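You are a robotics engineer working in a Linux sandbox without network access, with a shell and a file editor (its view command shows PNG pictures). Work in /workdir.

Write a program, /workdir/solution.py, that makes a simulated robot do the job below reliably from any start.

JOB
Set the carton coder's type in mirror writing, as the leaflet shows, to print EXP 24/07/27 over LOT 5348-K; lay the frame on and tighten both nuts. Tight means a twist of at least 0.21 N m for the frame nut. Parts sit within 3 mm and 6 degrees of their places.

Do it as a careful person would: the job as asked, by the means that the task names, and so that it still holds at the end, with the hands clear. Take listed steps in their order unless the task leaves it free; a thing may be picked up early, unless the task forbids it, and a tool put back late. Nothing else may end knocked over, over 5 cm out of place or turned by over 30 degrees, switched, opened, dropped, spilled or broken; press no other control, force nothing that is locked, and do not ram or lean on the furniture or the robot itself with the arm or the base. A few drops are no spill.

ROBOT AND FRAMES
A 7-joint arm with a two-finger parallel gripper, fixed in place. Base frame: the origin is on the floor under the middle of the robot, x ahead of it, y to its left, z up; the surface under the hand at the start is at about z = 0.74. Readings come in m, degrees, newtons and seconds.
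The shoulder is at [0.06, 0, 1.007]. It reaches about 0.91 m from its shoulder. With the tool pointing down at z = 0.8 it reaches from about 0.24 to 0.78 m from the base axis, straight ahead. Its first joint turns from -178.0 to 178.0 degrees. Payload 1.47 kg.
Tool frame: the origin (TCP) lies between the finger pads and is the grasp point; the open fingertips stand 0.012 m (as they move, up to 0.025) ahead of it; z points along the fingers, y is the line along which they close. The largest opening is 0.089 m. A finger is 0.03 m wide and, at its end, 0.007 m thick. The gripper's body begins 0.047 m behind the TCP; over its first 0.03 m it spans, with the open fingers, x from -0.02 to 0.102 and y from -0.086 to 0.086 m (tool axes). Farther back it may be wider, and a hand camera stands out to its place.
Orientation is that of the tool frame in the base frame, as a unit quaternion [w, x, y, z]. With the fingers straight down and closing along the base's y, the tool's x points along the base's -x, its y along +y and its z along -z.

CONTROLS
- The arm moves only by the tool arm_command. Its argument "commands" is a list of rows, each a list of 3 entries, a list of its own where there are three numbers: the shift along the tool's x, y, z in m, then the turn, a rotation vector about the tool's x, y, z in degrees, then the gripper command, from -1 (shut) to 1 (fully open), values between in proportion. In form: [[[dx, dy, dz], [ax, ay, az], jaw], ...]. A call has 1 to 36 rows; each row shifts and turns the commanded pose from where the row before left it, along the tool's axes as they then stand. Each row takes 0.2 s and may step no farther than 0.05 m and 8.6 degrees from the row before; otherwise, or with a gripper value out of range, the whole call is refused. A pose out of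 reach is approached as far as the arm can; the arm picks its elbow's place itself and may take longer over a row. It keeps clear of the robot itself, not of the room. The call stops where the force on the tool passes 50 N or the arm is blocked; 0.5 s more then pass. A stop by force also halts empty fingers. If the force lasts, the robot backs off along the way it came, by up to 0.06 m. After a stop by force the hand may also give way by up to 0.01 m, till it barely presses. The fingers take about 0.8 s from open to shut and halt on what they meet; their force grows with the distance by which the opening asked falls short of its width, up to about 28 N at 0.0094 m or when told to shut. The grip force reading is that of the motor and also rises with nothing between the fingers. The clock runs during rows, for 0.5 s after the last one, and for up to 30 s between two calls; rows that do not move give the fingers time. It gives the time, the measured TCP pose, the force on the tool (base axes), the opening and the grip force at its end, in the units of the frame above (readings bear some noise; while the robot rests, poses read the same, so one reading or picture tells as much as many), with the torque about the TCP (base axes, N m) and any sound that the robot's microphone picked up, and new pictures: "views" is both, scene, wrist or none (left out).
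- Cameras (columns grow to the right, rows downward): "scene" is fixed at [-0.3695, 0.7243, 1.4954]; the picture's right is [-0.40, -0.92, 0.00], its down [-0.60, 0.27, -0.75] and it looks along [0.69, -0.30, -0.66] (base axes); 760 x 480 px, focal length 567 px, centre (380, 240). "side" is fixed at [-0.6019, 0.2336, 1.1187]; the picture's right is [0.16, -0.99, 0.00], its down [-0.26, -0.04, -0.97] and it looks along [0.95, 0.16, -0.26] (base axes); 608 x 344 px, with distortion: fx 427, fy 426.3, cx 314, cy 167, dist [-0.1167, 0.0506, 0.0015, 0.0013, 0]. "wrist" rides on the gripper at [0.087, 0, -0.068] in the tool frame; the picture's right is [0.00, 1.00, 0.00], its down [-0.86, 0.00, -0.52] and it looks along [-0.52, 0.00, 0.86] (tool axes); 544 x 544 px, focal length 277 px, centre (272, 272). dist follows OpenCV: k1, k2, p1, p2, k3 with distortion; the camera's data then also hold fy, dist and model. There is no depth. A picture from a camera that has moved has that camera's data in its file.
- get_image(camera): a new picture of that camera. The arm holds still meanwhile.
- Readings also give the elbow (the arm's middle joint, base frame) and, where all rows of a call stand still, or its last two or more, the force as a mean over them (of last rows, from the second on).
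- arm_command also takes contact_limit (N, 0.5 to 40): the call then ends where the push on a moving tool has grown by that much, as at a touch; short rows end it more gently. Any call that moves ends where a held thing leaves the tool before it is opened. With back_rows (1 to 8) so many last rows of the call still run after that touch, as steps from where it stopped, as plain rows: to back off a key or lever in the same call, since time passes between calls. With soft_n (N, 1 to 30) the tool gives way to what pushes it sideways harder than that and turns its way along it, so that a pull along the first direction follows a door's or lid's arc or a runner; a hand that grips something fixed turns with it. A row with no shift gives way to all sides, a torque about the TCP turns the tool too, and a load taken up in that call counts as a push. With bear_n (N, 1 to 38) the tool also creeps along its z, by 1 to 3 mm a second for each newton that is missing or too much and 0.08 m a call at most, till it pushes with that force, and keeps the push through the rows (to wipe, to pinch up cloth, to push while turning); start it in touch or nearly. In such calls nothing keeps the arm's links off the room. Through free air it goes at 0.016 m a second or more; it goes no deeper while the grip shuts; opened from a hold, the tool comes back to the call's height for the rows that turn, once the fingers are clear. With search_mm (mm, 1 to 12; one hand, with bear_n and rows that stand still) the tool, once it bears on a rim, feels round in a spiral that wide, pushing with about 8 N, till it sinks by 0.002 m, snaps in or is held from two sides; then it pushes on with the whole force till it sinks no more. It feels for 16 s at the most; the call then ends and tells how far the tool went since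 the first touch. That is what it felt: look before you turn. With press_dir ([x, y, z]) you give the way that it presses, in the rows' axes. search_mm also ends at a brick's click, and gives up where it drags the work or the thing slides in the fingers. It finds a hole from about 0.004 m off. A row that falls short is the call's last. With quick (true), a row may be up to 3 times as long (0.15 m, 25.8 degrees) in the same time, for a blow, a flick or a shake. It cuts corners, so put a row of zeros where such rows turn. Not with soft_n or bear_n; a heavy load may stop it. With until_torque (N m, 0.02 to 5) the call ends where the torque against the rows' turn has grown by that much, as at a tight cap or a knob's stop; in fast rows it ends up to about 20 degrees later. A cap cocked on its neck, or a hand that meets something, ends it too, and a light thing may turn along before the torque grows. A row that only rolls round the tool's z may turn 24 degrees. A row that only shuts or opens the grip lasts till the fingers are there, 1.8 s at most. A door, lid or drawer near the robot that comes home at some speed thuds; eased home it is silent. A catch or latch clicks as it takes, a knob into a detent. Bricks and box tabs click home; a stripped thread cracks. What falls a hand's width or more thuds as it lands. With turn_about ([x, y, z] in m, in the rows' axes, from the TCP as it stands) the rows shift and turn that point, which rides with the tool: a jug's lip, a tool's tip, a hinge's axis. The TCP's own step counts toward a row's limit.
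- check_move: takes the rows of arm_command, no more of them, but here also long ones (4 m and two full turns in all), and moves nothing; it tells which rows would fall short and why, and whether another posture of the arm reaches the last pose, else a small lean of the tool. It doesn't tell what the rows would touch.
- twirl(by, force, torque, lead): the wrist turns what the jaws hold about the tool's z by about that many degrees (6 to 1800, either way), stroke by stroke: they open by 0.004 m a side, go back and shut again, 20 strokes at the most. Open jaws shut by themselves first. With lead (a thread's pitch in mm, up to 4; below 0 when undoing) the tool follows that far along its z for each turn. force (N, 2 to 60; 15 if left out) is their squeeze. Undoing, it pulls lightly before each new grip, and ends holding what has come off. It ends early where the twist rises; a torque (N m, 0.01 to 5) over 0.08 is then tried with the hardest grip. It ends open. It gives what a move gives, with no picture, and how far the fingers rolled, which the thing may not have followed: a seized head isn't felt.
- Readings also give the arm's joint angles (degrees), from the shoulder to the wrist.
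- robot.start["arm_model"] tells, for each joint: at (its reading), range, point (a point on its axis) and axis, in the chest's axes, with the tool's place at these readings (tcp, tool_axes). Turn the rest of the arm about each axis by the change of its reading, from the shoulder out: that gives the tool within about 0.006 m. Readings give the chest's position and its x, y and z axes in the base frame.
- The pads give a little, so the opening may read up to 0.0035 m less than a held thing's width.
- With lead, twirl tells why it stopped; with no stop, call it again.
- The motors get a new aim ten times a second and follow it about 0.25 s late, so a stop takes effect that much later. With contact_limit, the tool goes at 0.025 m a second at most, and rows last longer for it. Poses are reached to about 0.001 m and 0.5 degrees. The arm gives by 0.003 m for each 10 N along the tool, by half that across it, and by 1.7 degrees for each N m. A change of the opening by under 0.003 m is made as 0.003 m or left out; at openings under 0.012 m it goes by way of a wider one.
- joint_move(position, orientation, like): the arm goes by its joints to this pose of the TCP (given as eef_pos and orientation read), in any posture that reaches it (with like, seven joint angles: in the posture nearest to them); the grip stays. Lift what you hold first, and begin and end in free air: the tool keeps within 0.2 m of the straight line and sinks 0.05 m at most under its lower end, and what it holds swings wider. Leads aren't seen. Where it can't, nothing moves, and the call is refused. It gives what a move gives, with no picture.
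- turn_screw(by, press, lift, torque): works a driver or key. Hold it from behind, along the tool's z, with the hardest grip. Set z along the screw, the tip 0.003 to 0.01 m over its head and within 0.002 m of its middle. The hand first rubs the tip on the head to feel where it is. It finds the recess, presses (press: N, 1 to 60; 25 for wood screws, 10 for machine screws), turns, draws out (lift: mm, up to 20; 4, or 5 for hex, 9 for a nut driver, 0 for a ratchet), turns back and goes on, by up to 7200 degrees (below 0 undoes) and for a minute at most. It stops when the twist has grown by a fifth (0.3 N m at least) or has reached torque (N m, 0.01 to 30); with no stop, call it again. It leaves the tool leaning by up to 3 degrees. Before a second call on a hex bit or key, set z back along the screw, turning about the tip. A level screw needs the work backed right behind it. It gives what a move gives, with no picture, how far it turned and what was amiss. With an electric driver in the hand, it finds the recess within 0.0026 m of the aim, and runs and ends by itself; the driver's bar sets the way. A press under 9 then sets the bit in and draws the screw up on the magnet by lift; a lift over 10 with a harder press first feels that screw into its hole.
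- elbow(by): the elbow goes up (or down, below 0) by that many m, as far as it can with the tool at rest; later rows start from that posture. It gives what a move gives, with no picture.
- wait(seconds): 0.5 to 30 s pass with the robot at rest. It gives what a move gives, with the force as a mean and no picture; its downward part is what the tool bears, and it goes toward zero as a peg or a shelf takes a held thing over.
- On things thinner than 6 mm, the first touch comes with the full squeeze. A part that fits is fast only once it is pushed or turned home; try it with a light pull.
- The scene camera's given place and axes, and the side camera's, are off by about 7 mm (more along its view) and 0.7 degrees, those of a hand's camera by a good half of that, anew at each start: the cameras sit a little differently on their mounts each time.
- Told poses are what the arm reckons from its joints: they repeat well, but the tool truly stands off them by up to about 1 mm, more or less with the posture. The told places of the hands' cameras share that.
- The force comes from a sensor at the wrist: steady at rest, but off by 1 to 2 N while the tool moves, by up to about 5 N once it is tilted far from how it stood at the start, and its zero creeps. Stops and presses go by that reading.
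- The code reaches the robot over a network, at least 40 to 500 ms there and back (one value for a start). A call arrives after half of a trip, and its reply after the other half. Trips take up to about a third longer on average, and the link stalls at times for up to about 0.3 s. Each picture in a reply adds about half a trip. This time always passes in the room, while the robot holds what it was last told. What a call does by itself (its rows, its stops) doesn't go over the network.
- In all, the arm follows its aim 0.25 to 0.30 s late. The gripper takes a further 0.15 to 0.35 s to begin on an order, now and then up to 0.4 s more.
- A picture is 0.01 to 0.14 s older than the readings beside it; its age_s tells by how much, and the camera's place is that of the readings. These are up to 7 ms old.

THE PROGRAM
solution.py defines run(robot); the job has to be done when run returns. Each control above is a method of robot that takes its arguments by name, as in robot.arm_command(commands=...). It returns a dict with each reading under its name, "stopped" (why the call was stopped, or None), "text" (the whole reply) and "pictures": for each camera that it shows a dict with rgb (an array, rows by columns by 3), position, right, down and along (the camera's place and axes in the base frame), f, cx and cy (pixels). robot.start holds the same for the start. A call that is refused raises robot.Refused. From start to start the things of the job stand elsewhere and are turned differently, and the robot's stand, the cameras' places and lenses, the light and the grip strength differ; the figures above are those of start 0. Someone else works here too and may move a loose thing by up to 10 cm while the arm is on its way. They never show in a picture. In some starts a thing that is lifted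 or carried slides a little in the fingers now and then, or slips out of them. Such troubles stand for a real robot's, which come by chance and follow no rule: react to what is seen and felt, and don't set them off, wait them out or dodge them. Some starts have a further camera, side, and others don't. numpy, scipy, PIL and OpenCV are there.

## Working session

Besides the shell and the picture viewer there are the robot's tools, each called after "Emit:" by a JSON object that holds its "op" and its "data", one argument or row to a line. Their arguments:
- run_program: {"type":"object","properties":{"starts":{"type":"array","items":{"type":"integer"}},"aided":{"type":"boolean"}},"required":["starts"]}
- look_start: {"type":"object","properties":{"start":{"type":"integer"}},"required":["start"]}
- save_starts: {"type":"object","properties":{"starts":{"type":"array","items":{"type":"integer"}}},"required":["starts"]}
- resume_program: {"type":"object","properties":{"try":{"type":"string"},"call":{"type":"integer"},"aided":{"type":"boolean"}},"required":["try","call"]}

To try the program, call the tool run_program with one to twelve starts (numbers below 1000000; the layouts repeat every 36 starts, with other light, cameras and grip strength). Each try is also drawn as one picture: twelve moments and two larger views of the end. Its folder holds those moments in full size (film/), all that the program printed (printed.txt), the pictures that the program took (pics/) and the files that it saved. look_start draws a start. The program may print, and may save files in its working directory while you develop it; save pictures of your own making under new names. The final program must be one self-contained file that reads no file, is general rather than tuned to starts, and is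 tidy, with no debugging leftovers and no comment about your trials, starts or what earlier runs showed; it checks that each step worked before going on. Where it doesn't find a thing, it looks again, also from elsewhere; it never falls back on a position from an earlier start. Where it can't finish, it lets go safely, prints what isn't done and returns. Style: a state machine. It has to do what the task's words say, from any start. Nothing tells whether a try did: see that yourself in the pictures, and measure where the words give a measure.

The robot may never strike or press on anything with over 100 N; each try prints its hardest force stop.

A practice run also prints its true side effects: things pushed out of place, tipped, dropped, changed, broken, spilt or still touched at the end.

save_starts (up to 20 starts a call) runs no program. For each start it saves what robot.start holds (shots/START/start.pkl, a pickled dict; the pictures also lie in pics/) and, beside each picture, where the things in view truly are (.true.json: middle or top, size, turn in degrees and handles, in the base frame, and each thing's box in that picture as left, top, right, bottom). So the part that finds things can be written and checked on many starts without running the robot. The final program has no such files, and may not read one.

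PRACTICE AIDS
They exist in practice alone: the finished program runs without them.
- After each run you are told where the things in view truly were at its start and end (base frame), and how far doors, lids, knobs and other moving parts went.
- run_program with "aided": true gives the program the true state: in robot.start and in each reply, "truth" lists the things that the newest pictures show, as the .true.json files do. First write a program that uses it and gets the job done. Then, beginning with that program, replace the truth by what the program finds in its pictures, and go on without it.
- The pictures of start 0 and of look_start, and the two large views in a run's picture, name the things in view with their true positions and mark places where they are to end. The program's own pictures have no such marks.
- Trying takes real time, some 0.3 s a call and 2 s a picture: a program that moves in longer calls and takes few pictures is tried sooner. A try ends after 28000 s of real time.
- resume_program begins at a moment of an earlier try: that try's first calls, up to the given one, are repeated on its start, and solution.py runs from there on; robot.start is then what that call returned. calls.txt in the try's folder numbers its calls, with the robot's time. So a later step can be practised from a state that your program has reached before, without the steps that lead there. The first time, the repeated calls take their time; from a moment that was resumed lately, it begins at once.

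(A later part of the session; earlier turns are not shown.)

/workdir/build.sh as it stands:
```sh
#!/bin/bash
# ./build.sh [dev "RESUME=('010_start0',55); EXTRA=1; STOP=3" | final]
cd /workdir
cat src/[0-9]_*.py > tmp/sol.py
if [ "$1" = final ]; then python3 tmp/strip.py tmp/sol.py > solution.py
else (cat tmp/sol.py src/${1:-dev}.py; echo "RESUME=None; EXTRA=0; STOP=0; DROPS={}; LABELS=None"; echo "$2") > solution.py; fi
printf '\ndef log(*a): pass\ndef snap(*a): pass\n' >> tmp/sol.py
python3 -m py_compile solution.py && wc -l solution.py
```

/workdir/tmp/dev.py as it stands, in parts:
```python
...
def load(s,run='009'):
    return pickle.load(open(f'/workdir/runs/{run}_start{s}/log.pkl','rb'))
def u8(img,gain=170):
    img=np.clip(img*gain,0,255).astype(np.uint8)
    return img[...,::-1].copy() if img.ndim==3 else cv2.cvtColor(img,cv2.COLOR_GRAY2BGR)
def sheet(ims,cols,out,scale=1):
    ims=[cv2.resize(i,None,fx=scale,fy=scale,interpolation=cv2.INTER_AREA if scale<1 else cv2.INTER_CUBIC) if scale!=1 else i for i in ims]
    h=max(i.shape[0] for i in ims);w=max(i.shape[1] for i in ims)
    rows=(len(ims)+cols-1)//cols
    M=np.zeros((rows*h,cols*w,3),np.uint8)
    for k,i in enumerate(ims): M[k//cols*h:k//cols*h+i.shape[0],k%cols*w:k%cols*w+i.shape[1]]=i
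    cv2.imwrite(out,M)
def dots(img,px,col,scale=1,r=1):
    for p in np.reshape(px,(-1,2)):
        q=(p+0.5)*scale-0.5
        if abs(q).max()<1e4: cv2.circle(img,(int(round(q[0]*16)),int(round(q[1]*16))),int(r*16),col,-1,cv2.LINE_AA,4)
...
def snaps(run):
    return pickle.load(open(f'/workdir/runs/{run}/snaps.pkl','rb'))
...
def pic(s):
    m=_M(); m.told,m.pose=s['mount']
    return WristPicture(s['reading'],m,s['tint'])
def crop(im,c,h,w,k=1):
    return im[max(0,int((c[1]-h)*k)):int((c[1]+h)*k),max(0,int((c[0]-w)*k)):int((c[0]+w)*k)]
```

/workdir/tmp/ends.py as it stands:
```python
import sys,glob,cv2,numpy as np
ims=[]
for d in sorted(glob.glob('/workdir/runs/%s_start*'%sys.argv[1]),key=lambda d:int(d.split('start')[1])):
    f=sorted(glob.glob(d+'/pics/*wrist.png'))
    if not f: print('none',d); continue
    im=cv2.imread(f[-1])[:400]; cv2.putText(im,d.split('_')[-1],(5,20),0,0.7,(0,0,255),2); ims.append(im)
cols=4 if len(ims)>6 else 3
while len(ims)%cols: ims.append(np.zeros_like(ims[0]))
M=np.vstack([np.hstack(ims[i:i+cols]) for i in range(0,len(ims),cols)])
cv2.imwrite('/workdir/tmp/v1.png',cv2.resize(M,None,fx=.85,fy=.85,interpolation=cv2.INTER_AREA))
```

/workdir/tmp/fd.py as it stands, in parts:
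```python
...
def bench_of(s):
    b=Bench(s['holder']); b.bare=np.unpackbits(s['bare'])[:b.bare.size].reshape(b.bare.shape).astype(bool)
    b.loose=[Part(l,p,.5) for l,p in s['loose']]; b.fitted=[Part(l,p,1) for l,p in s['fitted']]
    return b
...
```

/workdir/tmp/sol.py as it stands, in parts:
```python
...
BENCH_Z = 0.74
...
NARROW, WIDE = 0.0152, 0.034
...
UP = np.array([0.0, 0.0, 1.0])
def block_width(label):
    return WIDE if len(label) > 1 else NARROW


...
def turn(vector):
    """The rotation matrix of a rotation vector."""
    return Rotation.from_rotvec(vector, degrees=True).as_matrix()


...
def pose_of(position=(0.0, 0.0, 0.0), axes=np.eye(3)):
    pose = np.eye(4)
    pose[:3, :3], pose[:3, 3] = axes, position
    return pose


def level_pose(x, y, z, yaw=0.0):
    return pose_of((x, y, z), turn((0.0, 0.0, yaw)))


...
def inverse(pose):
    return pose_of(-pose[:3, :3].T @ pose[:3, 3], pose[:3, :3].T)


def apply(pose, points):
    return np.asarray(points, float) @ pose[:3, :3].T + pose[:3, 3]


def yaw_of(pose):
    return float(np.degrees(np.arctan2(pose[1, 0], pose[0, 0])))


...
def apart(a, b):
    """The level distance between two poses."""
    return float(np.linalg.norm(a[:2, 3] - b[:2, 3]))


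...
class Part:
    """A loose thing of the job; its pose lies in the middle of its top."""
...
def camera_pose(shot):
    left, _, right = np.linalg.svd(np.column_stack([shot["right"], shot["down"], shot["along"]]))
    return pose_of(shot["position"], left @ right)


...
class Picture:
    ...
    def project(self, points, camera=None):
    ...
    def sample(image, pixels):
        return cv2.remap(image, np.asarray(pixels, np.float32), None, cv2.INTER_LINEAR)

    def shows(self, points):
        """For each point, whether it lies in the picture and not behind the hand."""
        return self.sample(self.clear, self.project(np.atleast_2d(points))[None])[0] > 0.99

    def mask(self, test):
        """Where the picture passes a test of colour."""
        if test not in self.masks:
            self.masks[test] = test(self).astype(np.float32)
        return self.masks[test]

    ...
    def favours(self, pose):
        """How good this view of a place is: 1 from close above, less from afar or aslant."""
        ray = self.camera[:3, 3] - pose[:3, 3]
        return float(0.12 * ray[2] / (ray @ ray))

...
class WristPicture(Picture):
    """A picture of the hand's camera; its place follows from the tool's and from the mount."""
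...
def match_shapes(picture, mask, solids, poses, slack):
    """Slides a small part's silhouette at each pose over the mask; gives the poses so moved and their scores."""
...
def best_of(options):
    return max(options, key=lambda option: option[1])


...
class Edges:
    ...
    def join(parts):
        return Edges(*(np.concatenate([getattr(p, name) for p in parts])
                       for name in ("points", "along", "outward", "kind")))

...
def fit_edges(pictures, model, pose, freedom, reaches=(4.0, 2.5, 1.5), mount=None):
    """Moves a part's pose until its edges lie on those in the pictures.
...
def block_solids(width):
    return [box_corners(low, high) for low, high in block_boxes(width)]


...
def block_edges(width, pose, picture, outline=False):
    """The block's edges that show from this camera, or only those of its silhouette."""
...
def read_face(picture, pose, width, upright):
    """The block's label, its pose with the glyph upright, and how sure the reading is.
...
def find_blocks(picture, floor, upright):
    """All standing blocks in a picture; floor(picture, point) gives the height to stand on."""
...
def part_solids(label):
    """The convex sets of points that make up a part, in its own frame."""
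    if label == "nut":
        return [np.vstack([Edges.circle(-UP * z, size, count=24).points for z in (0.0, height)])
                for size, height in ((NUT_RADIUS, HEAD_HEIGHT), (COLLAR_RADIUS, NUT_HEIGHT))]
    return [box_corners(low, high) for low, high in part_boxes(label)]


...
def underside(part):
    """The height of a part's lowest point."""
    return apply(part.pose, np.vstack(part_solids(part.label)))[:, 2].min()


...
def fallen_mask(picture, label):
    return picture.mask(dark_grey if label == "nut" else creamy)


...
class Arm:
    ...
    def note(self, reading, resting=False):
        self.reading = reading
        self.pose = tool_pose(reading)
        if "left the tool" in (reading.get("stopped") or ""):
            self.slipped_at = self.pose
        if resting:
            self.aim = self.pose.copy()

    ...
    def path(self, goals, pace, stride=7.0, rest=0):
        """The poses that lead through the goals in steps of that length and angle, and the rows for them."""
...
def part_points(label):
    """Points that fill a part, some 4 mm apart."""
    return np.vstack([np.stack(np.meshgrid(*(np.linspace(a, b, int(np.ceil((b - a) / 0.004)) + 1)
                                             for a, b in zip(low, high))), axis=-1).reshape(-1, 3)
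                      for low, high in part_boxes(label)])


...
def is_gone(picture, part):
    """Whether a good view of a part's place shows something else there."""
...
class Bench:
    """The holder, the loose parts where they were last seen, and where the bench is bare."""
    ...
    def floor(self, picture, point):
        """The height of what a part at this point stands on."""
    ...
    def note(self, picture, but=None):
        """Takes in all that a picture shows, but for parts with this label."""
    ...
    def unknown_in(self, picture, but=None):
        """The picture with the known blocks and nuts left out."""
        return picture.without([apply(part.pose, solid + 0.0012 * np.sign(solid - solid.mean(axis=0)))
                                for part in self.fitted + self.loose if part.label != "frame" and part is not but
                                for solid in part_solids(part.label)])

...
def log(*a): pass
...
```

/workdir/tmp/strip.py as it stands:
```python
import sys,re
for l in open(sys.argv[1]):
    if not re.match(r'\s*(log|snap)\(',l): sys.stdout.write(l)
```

```bash
cd /workdir; python3 tmp/ev.py 029 | sed -E 's/ ; \[[0-9]+\]sits:(clock|frame) 0\.[0-9]+//g; s/ ; \[[0-9]+\] NOTE unwound[^;]*//g; s/unwind [^;]*/unwind /g' | cut -c1-900; grep -h "] tight" runs/029*/log.txt | cut -d' ' -f3- | tr '\n' ';'; python3 tmp/ends.py 029
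```

```text
029_start64 felt 1 relays 1 holder 0.69 | [232]search:- ; [234]sits:- 0.30 ; [236]sits:- -0.06 ; [241]sits:- 0.20 ; [246]sits:- -0.04
029_start65 felt 1 relays 4 holder 0.70 | [86]held:/ 0.71 z-4.0 r0.0 ; [214]held:3 0.82 z-1.5 r0.0
029_start66 felt 0 relays 1 holder 0.78 | [166]search:5 ; [168]sits:5 0.38 ; [170]sits:5 0.37 ; [175]sits:5 0.34 ; [182] NOTE miss stopped in row 5: the force on the tool chan ; [184] LOST <504.8 36.2 752.0 ; [184]search:5 ; [186]sits:5 0.21 ; [188]sits:5 0.15 ; [196] NOTE miss stopped in row 3: the force on the tool chan ; [198] LOST <503.0 37.8 738.8 ; [198]search:5 ; [200]sits:5 0.22 ; [202]sits:5 0.20 ; [213]sits:5 0.38 ; [229]sits:5 0.15 ; [234]sits:5 0.27 ; [243] NOTE miss stopped in row 2: the force on the tool chan ; [245] LOST <501.6 -79.8 714.4 ; [245]search:5 ; [247]sits:5 0.35
029_start67 felt 3 relays 4 holder 0.75 | [76]held:4 0.85 z-3.8 r0.0 ; [105]held:0 0.73 z-2.0 r0.0 ; [164] NOTE unwind ; [296]search:blank ; [298]sits:blank 0.35
029_start68 felt 2 relays 6 holder 0.72 | [34]held:EXP 0.72 z-4.8 r0.0 ; [71] LOST <483.2 402.1 849.6 ; [71]search:4 ; [73]sits:4 0.05 ; [90] LOST <659.3 9.6 747.6 ; [90]search:4 ; [111] LOST <332.8 457.5 792.9 ; [111]search:4 ; [113]sits:4 0.06 ; [158]felt:0 2.2 ; [241]held:LOT 0.77 z-3.2 r0.0 ; [331] LOST <685.0 246.5 776.0 ; [331]search:K ; [368] LOST <563.0 501.5 849.8 ; [368]search:frame
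029_start69 felt 0 relays 1 holder 0.69 | 
029_start70 felt 3 relays 3 holder 0.65 | [122]held:/ 0.78 z-2.6 r0.0 ; [295] LOST <233.2 362.9 850.3 ; [295]search:blank ; [297]sits:blank 0.27 ; [300] NOTE unwind ; [321] LOST <373.3 522.3 849.8 ; [321]search:frame
029_start71 felt 0 relays 4 holder 0.59 | [163] NOTE unwind ; [227] NOTE unwind 
5.9944 0.0016 0.0415;7.1111 -0.0009 0.0412;6.0194 -0.0006 0.0411;8.7722 -0.0028 0.0411;6.0222 -0.0005 0.0412;6.0250 -0.0001 0.0412;5.9028 -0.0016 0.0413;6.0250 -0.0004 0.0413;6.0361 0.0000 0.0411;6.0361 0.0034 0.0411;6.0556 0.0005 0.0412;6.0111 0.0018 0.0412;5.9000 0.0008 0.0412;6.0444 -0.0014 0.0412;6.0667 -0.0009 0.0411;6.0778 -0.0009 0.0411;
```

View /workdir/tmp/v1.png

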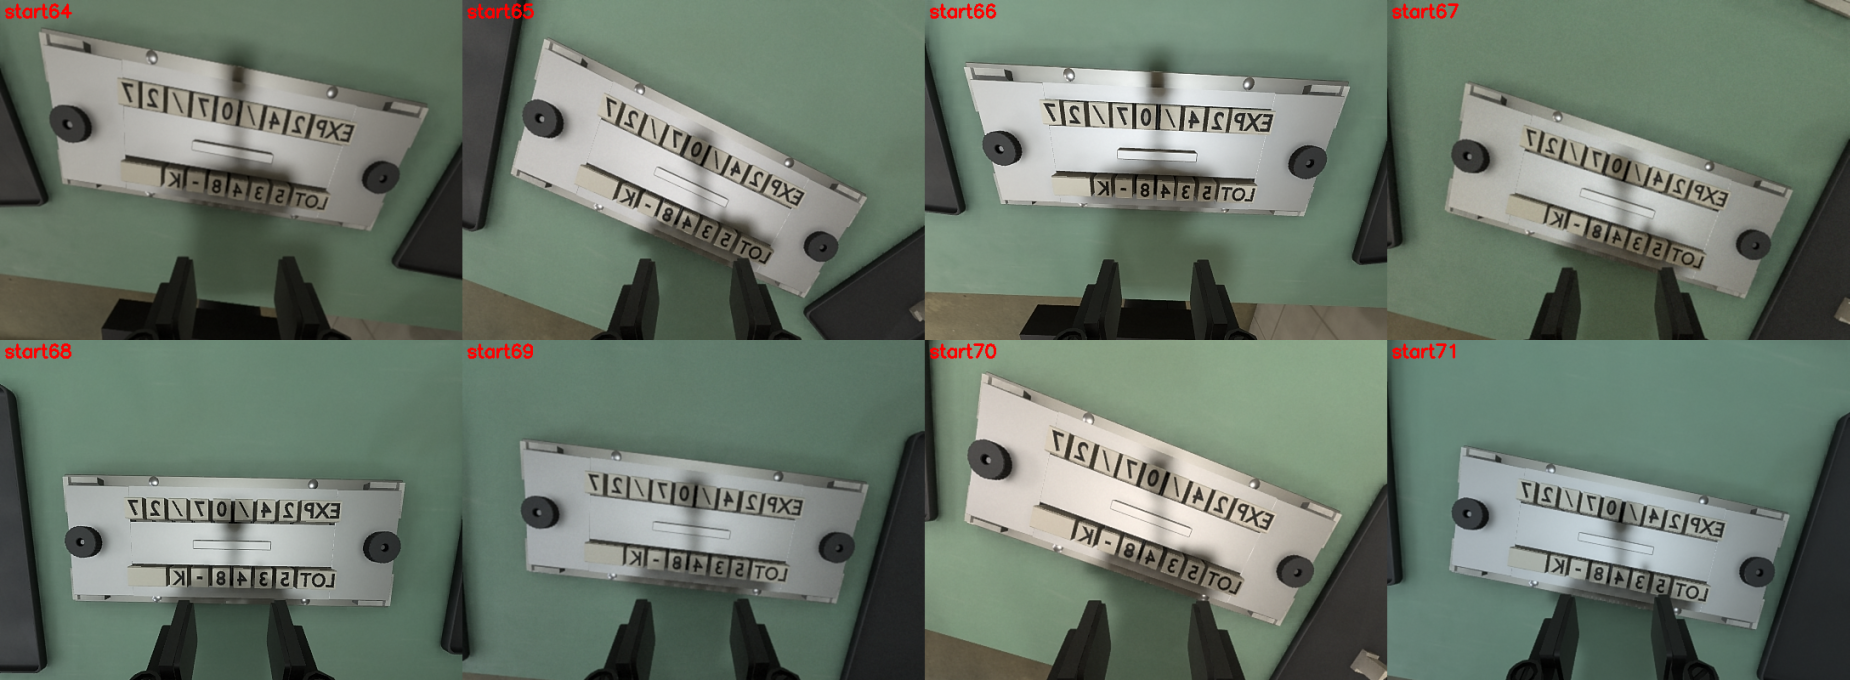

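```bash
cd /workdir && awk -F'[][]' '$2>=360 && $2<=384' runs/029_start68/log.txt | cut -c1-230; echo; awk -F'[][]' '$2>=314 && $2<=336' runs/029_start70/log.txt | cut -c1-230
```

```text
[361] sits 0.9194 blank 0.0008
[361] == choose frame clock 750 real 740
[361] == approach frame clock 750 real 740
[363] approach frame<563.9 502.9 745.4|0.00 0.00 -51.69> t0.47 frame<564.0 502.8 745.9|0.00 0.00 -51.69> t0.59 grip(h90 l10 z23 o86 D) None [52.1, 50.5, -10.6, 70.3, 8.9, 49.9, 2.3]
[363] == take frame clock 755 real 743
[366] shut 0.0700 0.0700 <-0.6 -0.0 -0.1|-0.00 0.08 0.24>
[368]   + arm_command stopped in row 2: the held thing left the tool; the commanded pose is now the measured one
[368] LOST <563.0 501.5 849.8|-166.55 -57.46 -14.67>
[368] == search frame clock 764 real 750
[370] sits 0.6477 frame 0.0032
[370] == choose frame clock 766 real 753
[370] == approach frame clock 766 real 753
[372] approach frame<565.2 505.6 745.8|0.00 0.00 -51.77> t0.49 frame<564.9 505.5 745.8|0.00 0.00 -51.73> t0.59 grip(h90 l10 z23 o86 D) None [51.2, 51.1, -9.2, 69.0, 7.5, 50.3, 3.8]
[372] == take frame clock 770 real 756
[375] shut 0.0700 0.0700 <-0.6 0.1 -0.7|-0.02 0.20 0.05>
[377] == deliver frame clock 778 real 763
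[378] held 0.7979 <0.1 -0.1 -0.1|-0.33 0.03 -0.05>
[383] lowered -0.0004 True [-0.  -0.  -6.4]
[383] == let_go frame clock 791 real 777

[314] sits 0.8387 blank 0.0002
[314] == choose frame clock 621 real 620
[314] == approach frame clock 621 real 620
[316] approach frame<373.2 522.6 745.6|0.00 0.00 -43.91> t0.51 frame<373.2 522.5 745.8|0.00 0.00 -43.91> t0.65 grip(h90 l0 z20 o86 D) None [68.1, 36.9, -11.2, 91.4, 8.4, 52.7, 7.9]
[316] == take frame clock 625 real 623
[319] shut 0.0700 0.0700 <0.6 0.2 -0.0|0.04 -0.11 0.08>
[321]   + arm_command stopped in row 2: the held thing left the tool; the commanded pose is now the measured one
[321] LOST <373.3 522.3 849.8|-165.58 -70.30 -0.00>
[321] == search frame clock 634 real 631
[323] sits 0.4747 frame 0.0022
[323] == choose frame clock 637 real 634
[323] == approach frame clock 637 real 634
[325] approach frame<372.7 523.7 745.6|0.00 0.00 -43.58> t0.51 frame<372.8 523.6 745.6|0.00 0.00 -43.62> t0.63 grip(h90 l0 z20 o86 D) None [67.7, 36.8, -10.6, 91.4, 7.8, 52.5, 8.1]
[325] == take frame clock 640 real 637
[328] shut 0.0700 0.0700 <-0.4 -0.1 -0.4|-0.26 0.02 0.12>
[330] == deliver frame clock 649 real 644
[331] held 0.8797 <-0.3 0.2 1.1|0.40 0.02 -0.19>
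[333] lowered 0.0061 True [ 0.1 -0.2  0.1]
[334]   + arm_command the tool went since the first touch: [0.0013, 0.0001, -0.0011] / stopped in row 5: it sank and bears again, or is held from two sides; the commanded pose is now the measured one
[334] felt -0.0007 <1.7 1.0 0.7|0.33 -0.33 -0.17>
[334] == let_go frame clock 667 real 694
[336] sits 0.7048 frame 0.0011
[336] == choose nut clock 670 real 698
[336] == approach nut clock 670 real 698
```

```bash
cd /workdir && awk -F'[][]' '$2>=166 && $2<=256' runs/029_start66/log.txt | grep -v "spot <" | grep -v "==" | cut -c1-200; cat src/5_tumbled.py
```

```text
[166] sits 0.8938 LOT
[168] sits 0.3779 5
[168] collar 0.9551 0.6281
[170] sits 0.3656 5
[170] collar 0.9556 0.6333
[173] fallen <235.9 115.8 746.1|89.17 22.79 -24.41> 0.3201 121 21
[175] sits 0.3353 5
[178] fallen <504.8 36.2 752.0|56.94 7.08 -3.71> 0.6845 230 21
[180] refit 0.4706 48
[180] approach 5<504.8 36.2 752.0|56.94 7.08 -3.71> t0.00 5<504.8 36.2 752.0|56.94 7.08 -3.71> t0.00 grip(h90 l45 z1 o26 relay w15 f0.41) <410.2 132.8 793.2|5.25 -3.62 -69.16> [11.3, 14.0, -10.5, 124.
[182] shut 0.0259 0.0152 <6.2 0.9 -25.0|0.26 0.23 -0.27>
[182] NOTE miss stopped in row 5: the force on the tool changed by as much as was asked; the commanded pose now lies on the row's line, as far along as the tool got 0.0259
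[184] LOST <504.8 36.2 752.0|56.94 7.08 -3.71>
[186] sits 0.2137 5
[188] sits 0.1506 5
[191] fallen <503.0 37.8 738.8|105.21 5.49 -7.56> 0.6501 223 26
[194] refit 0.4262 52
[194] approach 5<503.0 37.8 738.8|105.21 5.49 -7.56> t0.00 5<503.0 37.8 738.8|105.21 5.49 -7.56> t0.00 grip(h90 l68 z-10 o26 relay w15 f0.49) <490.7 -97.1 794.5|14.88 26.34 118.79> [3.1, 20.4, -14.3, 
[196] shut 0.0259 0.0152 <18.8 0.6 -24.0|-0.09 -0.16 0.36>
[196] NOTE miss stopped in row 3: the force on the tool changed by as much as was asked; the commanded pose now lies on the row's line, as far along as the tool got 0.0259
[198] LOST <503.0 37.8 738.8|105.21 5.49 -7.56>
[200] sits 0.2205 5
[202] sits 0.1989 5
[205] fallen <500.4 17.1 709.0|111.39 4.75 -7.12> 0.5779 204 14
[208] fallen <546.8 -5.4 760.3|9.66 7.06 0.52> 0.6000 207 21
[211] fallen <501.1 -28.0 719.7|47.02 8.03 -3.04> 0.5893 198 15
[213] sits 0.3799 5
[213] collar 0.9444 0.5833
[216] fallen <232.5 153.9 739.9|-40.83 -90.84 -122.77> 0.3032 124 15
[219] fallen <269.9 -39.1 744.0|31.10 -130.99 -64.79> 0.2892 24 29
[224] fallen <546.9 113.7 777.9|-11.80 -16.17 -177.16> 0.3995 149 16
[227] fallen <511.2 119.2 776.2|37.02 12.82 -2.56> 0.4624 172 10
[229] sits 0.1459 5
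[229] collar 0.9341 0.6777
[232] fallen <234.0 161.0 746.8|99.87 3.15 -4.18> 0.3268 134 2
[234] sits 0.2706 5
[237] fallen <499.9 -79.9 714.7|171.16 1.12 -11.63> 0.6465 214 8
[241] refit 0.8065 75
[241] approach 5<499.9 -79.9 714.7|171.16 1.12 -11.63> t0.00 5<501.6 -79.8 714.4|170.96 1.83 -11.82> t0.00 grip(h90 l128 z-45 o26 relay w15 f0.40) <479.5 -443.2 748.9|93.61 -38.86 -32.99> [-23.6, 29.8
[243] shut 0.0259 0.0152 <21.9 -0.1 -24.2|0.02 -0.02 0.40>
[243] NOTE miss stopped in row 2: the force on the tool changed by as much as was asked; the commanded pose now lies on the row's line, as far along as the tool got 0.0259
[245] LOST <501.6 -79.8 714.4|170.96 1.83 -11.82>
[247] sits 0.3517 5
[247] collar 0.8876 0.6612
[252] approach 5<371.8 -266.9 776.0|0.00 0.00 -80.82> t0.22 5<371.3 -267.6 776.0|0.00 0.00 -80.03> t0.59 grip(h0 l0 z14 o30 D) None [-35.4, -0.5, -4.7, 140.6, -0.1, 40.0, 41.0]
[255] shut 0.0180 0.0180 <0.0 -0.4 0.2|-0.16 -0.01 0.16>


# --------------------------------------------------------------------------------------------
# Blocks and nuts that have fallen

@cache
def part_solids(label):
    """The convex sets of points that make up a part, in its own frame."""
    if label == "nut":
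        return [np.vstack([Edges.circle(-UP * z, size, count=24).points for z in (0.0, height)])
                for size, height in ((NUT_RADIUS, HEAD_HEIGHT), (COLLAR_RADIUS, NUT_HEIGHT))]
    return [box_corners(low, high) for low, high in part_boxes(label)]


def middle_of(label):
    return part_solids(label)[0].mean(axis=0)


def underside(part):
    """The height of a part's lowest point."""
    return apply(part.pose, np.vstack(part_solids(part.label)))[:, 2].min()


@cache
def attitudes(label):
    """Poses, some 15 degrees apart, for all the ways in which a part can lie with its middle at the origin."""
    poses = []
    for tilt in range(0, 181, 15):
        count = max(round(24 * np.sin(np.radians(tilt))), 1)
        for yaw, spin in product(np.arange(count) * 360 / count, [0] if label == "nut" else range(0, 180, 15)):
            axes = turn((0.0, 0.0, yaw)) @ turn((0.0, tilt, 0.0)) @ turn((0.0, 0.0, spin))
            poses.append(pose_of(-axes @ middle_of(label), axes))
    return poses


def dark_grey(picture):
    return cv2.medianBlur(np.uint8((picture.bright < 0.55) & ~green(picture) & (picture.blue - picture.red < 0.12)), 3)


def creamy(picture):
    """The blocks' colour, with half a vote for white, which may be steel as well."""
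    return picture.mask(cream) * np.interp(picture.red - picture.blue, (0.06, 0.12), (0.45, 1.0))


def fallen_mask(picture, label):
    return picture.mask(dark_grey if label == "nut" else creamy)


def spot_fallen(picture, label, floor):
    """The points where the picture may show such a part fallen over, the likeliest first."""
    mask, spots = fallen_mask(picture, label), []
    for point in picture.blobs(mask, BENCH_Z + 0.02, 0.008, 0.032):
        point = along_ray(picture.camera[:3, 3], point, floor(picture, point) + 0.01)
        poses = [shifted(pose, point) for pose in attitudes(label)[::1 if label == "nut" else 7]]
        pose, score = best_of(match_shapes(picture, mask, part_solids(label), poses, 0.012))
        log("spot", pose, score)
        if score > 0.45:
            spots.append((apply(pose, middle_of(label)), score))
    return [point for point, _ in sorted(spots, key=lambda spot: -spot[1])]


def meeting_point(eyes, points):
    """The point nearest to all the rays from these eyes through these points."""
    rays = [(point - eye) / np.linalg.norm(point - eye) for eye, point in zip(eyes, points)]
    across = [np.eye(3) - np.outer(ray, ray) for ray in rays]
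    return np.linalg.solve(sum(across), sum(matrix @ eye for matrix, eye in zip(across, eyes)))


def fit_fallen(pictures, label, pose, freedom, reaches=(6.0, 3.0, 2.0, 1.5)):
    model = nut_wire if label == "nut" else partial(block_edges, block_width(label))
    return fit_edges(pictures, model, pose, (*freedom[:5], freedom[5] * (label != "nut")), reaches)


def find_fallen(pictures, label, point, least_share):
    """The part near the point, in whatever pose several views agree on, or None."""
    middle, eyes = middle_of(label), [picture.camera[:3, 3] for picture in pictures]
    poses = [shifted(pose, point) for pose in attitudes(label)]
    views = [match_shapes(picture, fallen_mask(picture, label), part_solids(label), poses, 0.014) for picture in pictures]
    starts = []
    for matches in sorted(zip(*views), key=lambda matches: -sum(score for _, score in matches))[:30]:
        centre = meeting_point(eyes, [apply(pose, middle) for pose, _ in matches])
        starts.append(shifted(matches[0][0], centre - apply(matches[0][0], middle)))
    rough = [fit_fallen(pictures, label, pose, (3, 3, 3, 8, 8, 8), (5.0, 2.5)) for pose in starts]
    fits = [fit_fallen(pictures, label, fit.pose, (3, 3, 3, 8, 8, 8), (3.0, 2.0, 1.5))
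            for fit in sorted(rough, key=lambda fit: -fit.share)[:4]]
    fit = max(fits, key=lambda fit: fit.share)
    log("fallen", fit.pose, fit.share, fit.count, int(np.argmax([f.share for f in rough])))
    return Part(label, fit.pose, 0.0) if fit.share > least_share and fit.count > 60 else None


def resting(label, tilt, anchor):
    """The pose of a part that is tilted by this rotation vector and touches the floor, its anchor over the origin."""
    pose = pose_of(axes=turn(tilt))
    x, y, _ = apply(pose, anchor)
    return shifted(pose, (-x, -y, -underside(Part(label, pose, 0.0))))
```

```bash
cd /workdir/tmp && python3 - <<'E'
import pickle,glob,collections,numpy as np
full=collections.Counter("EXP 2 4 / 0 7 / 2 7 LOT 5 3 4 8 - K blank frame nut nut 6 A".split())
for d in sorted(glob.glob('/workdir/runs/02[789]_start*')):
    S=pickle.load(open(d+'/states.pkl','rb')); last=None; out=[]
    for s in S:
        have=collections.Counter(p[0] for p in s['loose']+s['fitted'])
        diff=(sorted((full-have).elements()),sorted((have-full).elements()))
        if diff!=last and (last is not None or diff!=([],[])): out.append('[%d] -%s +%s'%(s['call'],','.join(diff[0]),','.join(diff[1])))
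        last=diff
    print(d.split('/')[-1],' '.join(out))
E
```

```text
027_start39 [26] -EXP + [46] - +
027_start52 
027_start53 
027_start55 
028_start56 
028_start57 [26] -6 +
028_start58 
028_start59 
028_start60 
028_start61 
028_start62 
028_start63 
029_start64 [26] -- + [246] - +
029_start65 
029_start66 [26] -5 + [178] - +
029_start67 [26] -blank + [304] - +
029_start68 
029_start69 [26] -6 +
029_start70 
029_start71 
```

```bash
cd /workdir/tmp && cat > pl.py <<'E'
from dev import *
import json,os
class M_: pass
def pics(run):
    return sorted(f for f in glob.glob('/workdir/runs/%s/pics/*wrist.png'%run))
def load_pic(f,mount,width=0.0887,tint=None):
    j=json.load(open(f[:-4]+'.json')); j['rgb']=cv2.imread(f)[...,::-1]
    m=M_(); m.told,m.pose=mount
    tool=camera_pose(j)@inverse(m.told)
    return WristPicture(dict(pictures=dict(wrist=j),eef_pos=tool[:3,3],width=width),m,tint)
def states(run): return pickle.load(open('/workdir/runs/%s/states.pkl'%run,'rb'))
E
cat > t20.py <<'E'
from pl import *
cases=[('029_start66','5',(.372,-.267,.776),-81),('029_start64','-',(.384,.348,.776),-80),('029_start67','blank',None,0),('027_start39','EXP',None,0),('028_start57','6',None,0),('029_start69','6',None,0)]
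ims=[]
for run,label,at,yaw in cases:
    S=states(run); st=S[0]
    if at is None:
        c=[p for s in S for p in s['loose'] if p[0]==label]
        if not c: print(run,'never'); continue
        pose=c[0][1]
    else: pose=level_pose(*at,yaw)
    b=Bench(st['holder']); n=0
    for f in pics(run)[:17]:
        p=load_pic(f,st['mount'])
        if p.shows(pose[:3,3])[0] and p.favours(pose)>0.15:
            w=block_width(label)
            blobs=[q for q in p.blobs(p.mask(cream),BENCH_Z+.02,.008,.032) if np.linalg.norm(q[:2]-pose[:2,3])<0.03]
            q,m=best_of(match_shapes(p,p.mask(cream),block_solids(w),[pose],0.003))
            fit=fit_edges([p],partial(block_edges,w),q,(2,2,0,0,0,6),(3.,2.,1.5)); r=read_face(p,fit.pose,w,yaw_of(pose))
            print(run,label,os.path.basename(f),'fav %.2f blobs %d match %.2f share %.2f'%(p.favours(pose),len(blobs),m,fit.share),r[0],'%.2f'%r[2],'floor %.3f'%b.floor(p,pose[:3,3]-UP*.012),'found',[x.label for x in find_blocks(p,b.floor,yaw_of(b.holder)) if apart(x.pose,pose)<.01], 'gone',is_gone(p,Part(label,pose,1)))
            c=p.project(pose[:3,3]); ims+=[cv2.resize(crop(i,c,50,50),(200,200)) for i in (u8(p.rgb),u8(p.mask(cream)*p.clear))]
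sheet(ims,8,'v1.png')
E
python3 t20.py
```

```text
029_start66 5 000_wrist.png fav 0.29 blobs 1 match 0.91 share 0.96 5 0.93 floor 0.744 found ['5'] gone False
029_start66 5 002_wrist.png fav 0.20 blobs 1 match 0.85 share 0.89 5 0.92 floor 0.744 found ['5'] gone False
029_start66 5 008_wrist.png fav 0.17 blobs 0 match 0.68 share 0.95 5 0.85 floor 0.744 found [] gone False
029_start66 5 024_wrist.png fav 0.38 blobs 1 match 0.78 share 0.87 None 0.00 floor 0.744 found [] gone False
029_start66 5 037_wrist.png fav 0.22 blobs 0 match 0.61 share 0.87 5 0.88 floor 0.744 found [] gone False
029_start64 - 000_wrist.png fav 0.25 blobs 1 match 0.89 share 0.70 - 0.91 floor 0.744 found ['-'] gone False
029_start64 - 004_wrist.png fav 0.15 blobs 0 match 0.79 share 0.97 - 0.85 floor 0.744 found [] gone False
029_start64 - 011_wrist.png fav 0.50 blobs 1 match 0.78 share 0.86 None 0.00 floor 0.744 found [] gone False
029_start67 blank 002_wrist.png fav 0.35 blobs 1 match 0.70 share 0.85 blank 0.85 floor 0.740 found ['blank'] gone False
029_start67 blank 004_wrist.png fav 0.45 blobs 1 match 0.85 share 0.61 blank 0.85 floor 0.740 found ['blank'] gone False
029_start67 blank 005_wrist.png fav 0.34 blobs 1 match 0.71 share 0.87 blank 0.85 floor 0.740 found ['blank'] gone False
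029_start67 blank 007_wrist.png fav 0.47 blobs 1 match 0.78 share 0.63 blank 0.85 floor 0.740 found ['blank'] gone False
029_start67 blank 008_wrist.png fav 0.53 blobs 1 match 0.52 share 0.52 None 0.00 floor 0.740 found [] gone False
029_start67 blank 011_wrist.png fav 0.28 blobs 1 match 0.66 share 0.69 None 0.00 floor 0.740 found [] gone False
029_start67 blank 034_wrist.png fav 0.54 blobs 1 match 0.88 share 0.66 EXP 0.09 floor 0.740 found [] gone False
027_start39 EXP 000_wrist.png fav 0.25 blobs 1 match 0.74 share 0.75 EXP 0.93 floor 0.740 found ['EXP'] gone False
027_start39 EXP 002_wrist.png fav 0.28 blobs 1 match 0.42 share 0.87 EXP 0.92 floor 0.740 found [] gone False
027_start39 EXP 004_wrist.png fav 0.32 blobs 1 match 0.59 share 0.81 None 0.00 floor 0.740 found [] gone False
027_start39 EXP 005_wrist.png fav 0.24 blobs 1 match 0.50 share 0.86 EXP 0.93 floor 0.740 found ['EXP'] gone False
027_start39 EXP 007_wrist.png fav 0.31 blobs 1 match 0.65 share 0.72 None 0.00 floor 0.740 found [] gone False
027_start39 EXP 011_wrist.png fav 0.24 blobs 1 match 0.43 share 0.87 None 0.00 floor 0.740 found [] gone False
027_start39 EXP 032_wrist.png fav 0.21 blobs 0 match 0.62 share 0.79 EXP 0.89 floor 0.740 found [] gone False
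027_start39 EXP 034_wrist.png fav 0.45 blobs 0 match 0.57 share 0.83 EXP 0.96 floor 0.740 found [] gone False
027_start39 EXP 037_wrist.png fav 0.30 blobs 1 match 0.41 share 0.77 EXP 0.93 floor 0.740 found [] gone False
028_start57 never
029_start69 never
```

View /workdir/tmp/v1.png

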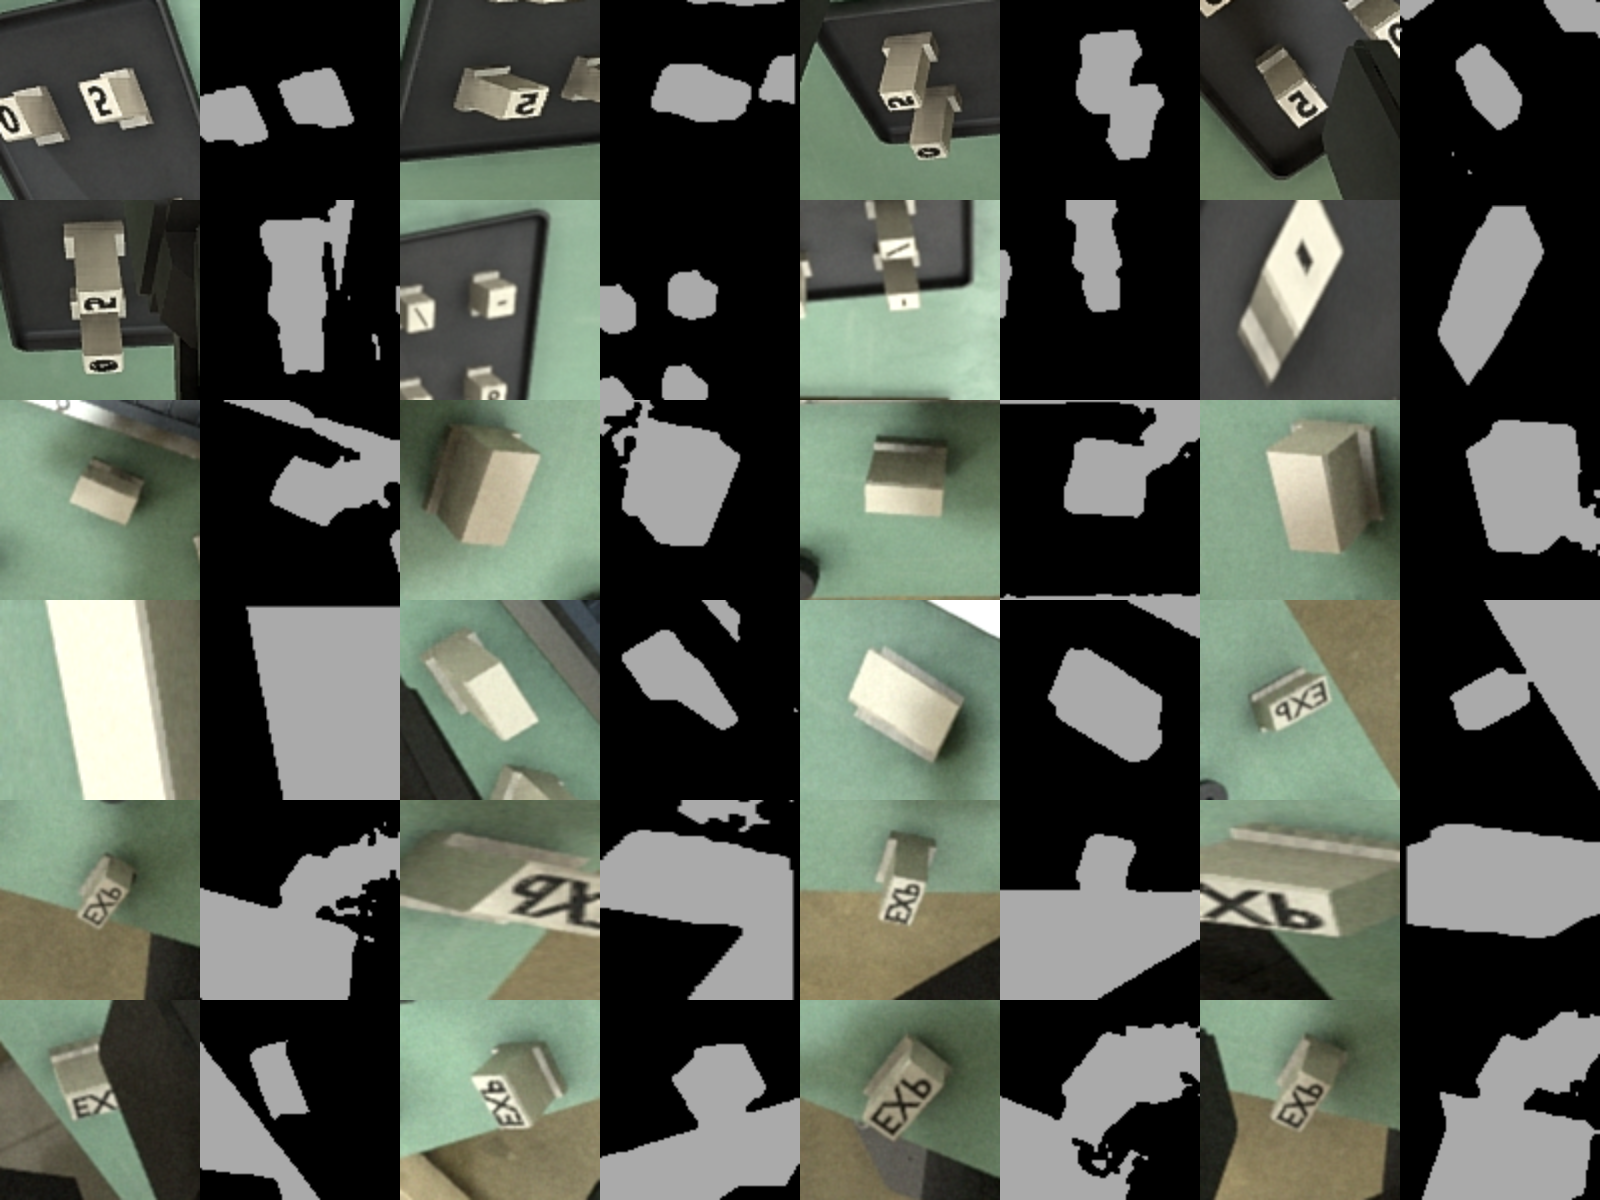

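```bash
cd /workdir/tmp && cat fd.py && cat > t21.py <<'E'
from fd import *
import re
rows=[]
for d in sorted(glob.glob('/workdir/runs/02[4-9]_start*')):
    run=d.split('/')[-1]
    try: S=[s for s in snaps(run) if s['tag']=='examine']
    except Exception as e: continue
    L=open(d+'/log.txt').read().split('\n')
    for i,l in enumerate(L):
        m=re.match(r'\[(\d+)\] fallen <(.*)\|(.*)> (\S+) (\d+)',l)
        if not m or float(m[4])<0.48: continue
        call=int(m[1]); tri=[s for s in S if s['call']<=call][-3:]
        pose=pose_of(np.array(m[2].split(),float)/1e3,turn(np.array(m[3].split(),float))); label=tri[-1]['label']
        b=bench_of(tri[-1]); ps=[b.unknown_in(pic(s)) for s in tri]
        sc=[best_of(match_shapes(p,fallen_mask(p,label),part_solids(label),[pose],0.001))[1] for p in ps]
        pts=apply(pose,part_points(label))
        fill=[float(p.sample(fallen_mask(p,label),p.project(pts)[None]).mean()) for p in ps]
        nxt=next((x for x in L[i+1:i+30] if ' shut ' in x or ' fallen ' in x),'')
        ok='?' if ' shut ' not in nxt else 'OK' if abs(float(nxt.split()[2])-float(nxt.split()[3]))<0.0035 else 'miss'
        print(run[:3],run[9:],call,label,'share',m[4][:4],'under %.1f'%((underside(Part(label,pose,0))-BENCH_Z)*1e3),'sil %.2f'%np.mean(sc),'fill %.2f'%np.mean(fill),ok)
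E
python3 t21.py | sort -k10,10n | awk '{print}' | column -c 200
```

```text
from dev import *
def bench_of(s):
    b=Bench(s['holder']); b.bare=np.unpackbits(s['bare'])[:b.bare.size].reshape(b.bare.shape).astype(bool)
    b.loose=[Part(l,p,.5) for l,p in s['loose']]; b.fitted=[Part(l,p,1) for l,p in s['fitted']]
    return b
def cases(runs):
    for run in runs:
        S=snaps(run)
        for i,s in enumerate(S):
            if s['tag']=='search': yield run,sbash: column: command not found
```

```bash
cd /workdir/tmp && python3 t21.py | sort -k10,10n | sed 's/share //; s/under /u/; s/sil /s/; s/fill /f/' | paste - - - | cut -c1-200
```

```text
029 66 208 5 0.60 u-14.1 s0.20 f0.32 ?	029 66 237 5 0.64 u-27.6 s0.24 f0.36 miss	029 66 178 5 0.68 u-17.1 s0.25 f0.36 miss
029 66 191 5 0.65 u-10.9 s0.25 f0.36 miss	029 64 244 - 0.55 u-18.3 s0.26 f0.35 OK	029 66 205 5 0.57 u-40.3 s0.30 f0.38 ?
029 66 211 5 0.58 u-52.4 s0.31 f0.41 ?	026 18 66 blank 0.61 u-6.7 s0.46 f0.93 ?	026 18 71 blank 0.66 u-1.0 s0.49 f0.92 OK
026 14 277 EXP 0.70 u16.5 s0.54 f0.73 OK	024 14 226 8 0.86 u3.7 s0.55 f0.83 miss	024 3 186 LOT 0.71 u0.1 s0.57 f0.92 OK
024 14 247 8 0.85 u3.8 s0.58 f0.83 OK	024 3 277 8 0.75 u19.8 s0.60 f0.85 OK	024 14 236 8 0.84 u4.2 s0.61 f0.84 miss
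024 3 267 8 0.74 u19.9 s0.61 f0.87 miss	026 14 221 3 0.76 u19.7 s0.61 f0.84 OK	026 14 103 blank 0.81 u17.8 s0.62 f0.81 OK
026 14 162 blank 0.70 u19.6 s0.63 f0.82 OK	026 18 185 3 0.63 u20.0 s0.63 f0.86 OK	024 0 194 LOT 0.76 u10.8 s0.64 f0.95 OK
026 32 126 blank 0.81 u19.9 s0.64 f0.91 OK	024 14 29 0 0.78 u0.9 s0.66 f0.81 miss	024 3 226 8 0.70 u18.9 s0.66 f0.84 miss
026 14 40 K 0.89 u20.3 s0.66 f0.72 OK	026 7 113 blank 0.83 u-0.4 s0.66 f0.82 OK	024 14 39 0 0.77 u0.7 s0.67 f0.81 OK
026 32 202 3 0.85 u19.7 s0.67 f0.86 ?	026 32 82 K 0.87 u19.7 s0.67 f0.81 OK	026 7 131 blank 0.88 u19.8 s0.67 f0.78 OK
026 7 158 3 0.70 u-0.3 s0.67 f0.83 OK	029 68 119 4 0.81 u19.6 s0.67 f0.83 OK	026 14 209 3 0.72 u19.3 s0.68 f0.91 ?
026 18 242 EXP 0.52 u19.2 s0.68 f0.93 ?	026 18 247 EXP 0.59 u19.5 s0.68 f0.95 ?	026 32 209 3 0.89 u19.6 s0.68 f0.85 ?
026 7 40 K 0.77 u10.3 s0.68 f0.75 OK	029 70 300 blank 0.78 u-0.6 s0.68 f0.74 OK	024 28 158 5 0.74 u19.2 s0.69 f0.84 OK
024 3 236 8 0.71 u18.9 s0.69 f0.85 miss	024 3 247 8 0.73 u19.2 s0.69 f0.84 OK	026 32 217 3 0.87 u19.7 s0.69 f0.86 OK
024 3 110 5 0.89 u19.7 s0.70 f0.87 OK	026 7 96 blank 0.87 u0.3 s0.70 f0.76 OK	024 28 139 5 0.78 u-0.2 s0.71 f0.81 OK
024 3 44 0 0.81 u20.1 s0.73 f0.84 OK	026 14 191 3 0.71 u19.4 s0.73 f0.78 OK	026 7 262 - 0.92 u3.8 s0.73 f0.81 OK
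024 28 57 0 0.86 u-1.0 s0.75 f0.95 OK	026 14 325 - 0.78 u-0.6 s0.75 f0.78 OK	024 3 28 0 0.81 u16.0 s0.76 f0.87 OK
024 3 89 5 0.90 u-0.7 s0.77 f0.83 OK	026 18 90 blank 0.63 u20.6 s0.77 f0.93 OK	026 32 40 K 0.92 u19.2 s0.77 f0.82 OK
028 63 344 nut 0.86 u25.7 s0.77 f0.86 OK	029 67 304 blank 0.72 u0.2 s0.78 f0.88 OK	024 28 44 0 0.84 u11.3 s0.79 f0.89 OK
026 7 282 - 0.76 u-0.4 s0.79 f0.84 OK	024 0 66 EXP 0.86 u19.5 s0.80 f0.88 OK	026 32 61 K 0.84 u-0.4 s0.80 f0.81 OK
024 14 125 5 0.77 u11.3 s0.81 f0.90 OK	026 32 152 3 0.76 u-0.3 s0.81 f0.83 miss	026 32 163 3 0.78 u-1.2 s0.82 f0.85 OK
026 7 59 K 0.79 u-0.7 s0.82 f0.84 OK	029 68 76 4 0.95 u19.7 s0.82 f0.88 OK	024 0 159 nut 0.69 u0.0 s0.83 f0.87 OK
024 14 187 LOT 0.86 u-0.4 s0.83 f0.87 OK	026 14 344 - 0.83 u-0.9 s0.83 f0.93 OK	026 18 117 3 0.61 u11.5 s0.83 f0.90 ?
026 18 128 3 0.66 u12.1 s0.83 f0.90 OK	026 32 183 3 0.84 u-0.9 s0.83 f0.85 OK	024 0 28 0 0.93 u19.4 s0.84 f0.85 OK
026 18 163 3 0.80 u-1.4 s0.85 f0.89 OK	026 32 108 blank 0.87 u-0.8 s0.85 f0.90 OK	024 0 265 8 0.83 u-0.2 s0.86 f0.84 OK
026 14 124 blank 0.86 u-0.9 s0.87 f0.93 OK	026 14 141 blank 0.86 u-0.2 s0.87 f0.90 OK	026 18 146 3 0.69 u-1.0 s0.87 f0.90 OK
029 68 95 4 0.89 u-0.4 s0.87 f0.92 OK	024 0 107 5 0.76 u-2.4 s0.88 f0.91 miss	024 0 117 5 0.80 u-2.2 s0.88 f0.91 OK
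024 0 247 8 0.82 u-1.2 s0.88 f0.93 OK	024 14 60 0 0.78 u0.5 s0.88 f0.92 OK	026 14 363 - 0.71 u-1.6 s0.88 f0.94 OK
```

```bash
cd /workdir && python3 - <<'E'
p='src/5_tumbled.py'; s=open(p).read()
s=s.replace('''def find_fallen(pictures''','''def is_plausible(pictures, part):
    """Whether a part would lie over the bench and not in it, and the pictures have its colour there."""
    points = apply(part.pose, part_points(part.label))
    colour = np.mean([p.sample(fallen_mask(p, part.label), p.project(points)[None]) for p in pictures])
    return underside(part) > BENCH_Z - 0.004 and colour > 0.55


def find_fallen(pictures''')
s=s.replace('''    return Part(label, fit.pose, 0.0) if fit.share > least_share and fit.count > 60 else None
''','''    part = Part(label, fit.pose, 0.0)
    return part if fit.share > least_share and fit.count > 60 and is_plausible(pictures, part) else None
''')
open(p,'w').write(s)
E
./build.sh dev "" >/dev/null; cd tmp; cat > t22.py <<'E'
from pl import *
import collections
full=collections.Counter("EXP 2 4 / 0 7 / 2 7 LOT 5 3 4 8 - K blank frame nut nut 6 A".split())
for d in sorted(glob.glob('/workdir/runs/02[789]_start*'))[int(sys.argv[1])::2]:
    run=d.split('/')[-1]; st=states(run)[0]; b=Bench(st['holder']); t=time.time(); out=[]
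    for k,f in enumerate(pics(run)[:16]):
        b.note(load_pic(f,st['mount'],tint=st['tint']))
        have=collections.Counter(p.label for p in b.loose)
        if have-full: out.append('%d:+%s'%(k,','.join((have-full).elements())))
    far=[(p.label,round(min([apart(p.pose,q[1]) for q in st['loose'] if q[0]==p.label],default=9)*1e3,1)) for p in b.loose]
    print(run,'-',list((full-have).elements()),out,[x for x in far if x[1]>3],'%.0fs'%(time.time()-t))
E
python3 t22.py 0 > a.txt & python3 t22.py 1 > b.txt; wait; sort a.txt b.txt
```

```text
027_start39 - [] [] [('EXP', 9000.0)] 22s
027_start52 - [] [] [] 21s
027_start53 - [] [] [] 22s
027_start55 - ['2', '4', '4', '7', '7', 'K', 'A'] [] [] 21s
028_start56 - [] [] [] 20s
028_start57 - ['6'] [] [] 20s
028_start58 - [] [] [] 14s
028_start59 - [] [] [] 13s
028_start60 - [] [] [] 14s
028_start61 - [] [] [] 14s
028_start62 - [] [] [] 14s
028_start63 - [] [] [] 14s
029_start64 - [] [] [('-', 9000.0)] 13s
029_start65 - [] [] [] 13s
029_start66 - [] [] [('5', 9000.0)] 12s
029_start67 - [] [] [('blank', 9000.0)] 14s
029_start68 - [] [] [] 14s
029_start69 - [] ['0:+blank', '1:+blank', '2:+blank', '3:+blank', '4:+blank', '5:+blank', '6:+blank', '7:+blank', '8:+blank', '9:+blank', '10:+blank', '11:+blank', '12:+blank', '13:+blank', '14:+blank', '15:+blank'] [('6', 9000.0), ('blank', 332.9)] 13s
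029_start70 - ['0', '7', '5', 'nut'] ['0:+blank', '1:+blank', '2:+blank', '3:+blank', '4:+blank', '5:+blank', '6:+blank', '7:+blank', '8:+blank', '9:+blank', '10:+blank', '11:+blank', '12:+blank', '13:+blank', '14:+blank', '15:+blank'] [('blank', 319.3)] 13s
029_start71 - [] [] [] 13s
```

```bash
cd /workdir/tmp; cat > t23.py <<'E'
from pl import *
ims=[]
for run in('029_start69','029_start70'):
    st=states(run)[0]; b=Bench(st['holder']); p=load_pic(pics(run)[0],st['mount'],tint=st['tint']); b.note(p); im=u8(p.rgb)
    for q in b.loose:
        if q.label=='blank':
            print(run,(apply(inverse(b.holder),q.pose[:3,3])*1e3).round(),'trust %.2f'%q.trust); dots(im,p.project(apply(q.pose,block_edges(WIDE,q.pose,p).points)),(0,0,255))
    ims.append(im)
sheet(ims,2,'v1.png')
allp=[]
for d in sorted(glob.glob('/workdir/runs/02[789]_start*')):
    S=states(d.split('/')[-1])
    for s in S:
        allp+=[(p[0],*apply(inverse(s['holder']),p[1][:3,3])[:2],p[2]) for p in s['loose']]
for k in('blank','EXP','LOT','nut','frame','7','-'):
    a=np.array([x[1:] for x in allp if x[0]==k]); print(k,a.min(0).round(3),a.max(0).round(3))
E
python3 t23.py
```

```text
029_start69 [  35. -134.   12.] trust 0.20
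029_start69 [-159.  137.   12.] trust 0.16
029_start70 [ 110. -113.   12.] trust 0.18
029_start70 [-128.   99.   12.] trust 0.16
blank [-0.193 -0.179  0.261] [0.389 0.045 0.579]
EXP [-0.157 -0.18   0.255] [ 0.239 -0.033  0.561]
LOT [-0.381 -0.176  0.372] [ 0.179 -0.105  0.522]
nut [-0.424 -0.184  0.214] [0.438 0.174 0.542]
frame [-0.025  0.135  0.454] [0.026 0.175 0.512]
7 [-0.348  0.06   0.421] [0.362 0.171 0.565]
- [-0.346 -0.136  0.311] [-0.118 -0.025  0.53 ]
```

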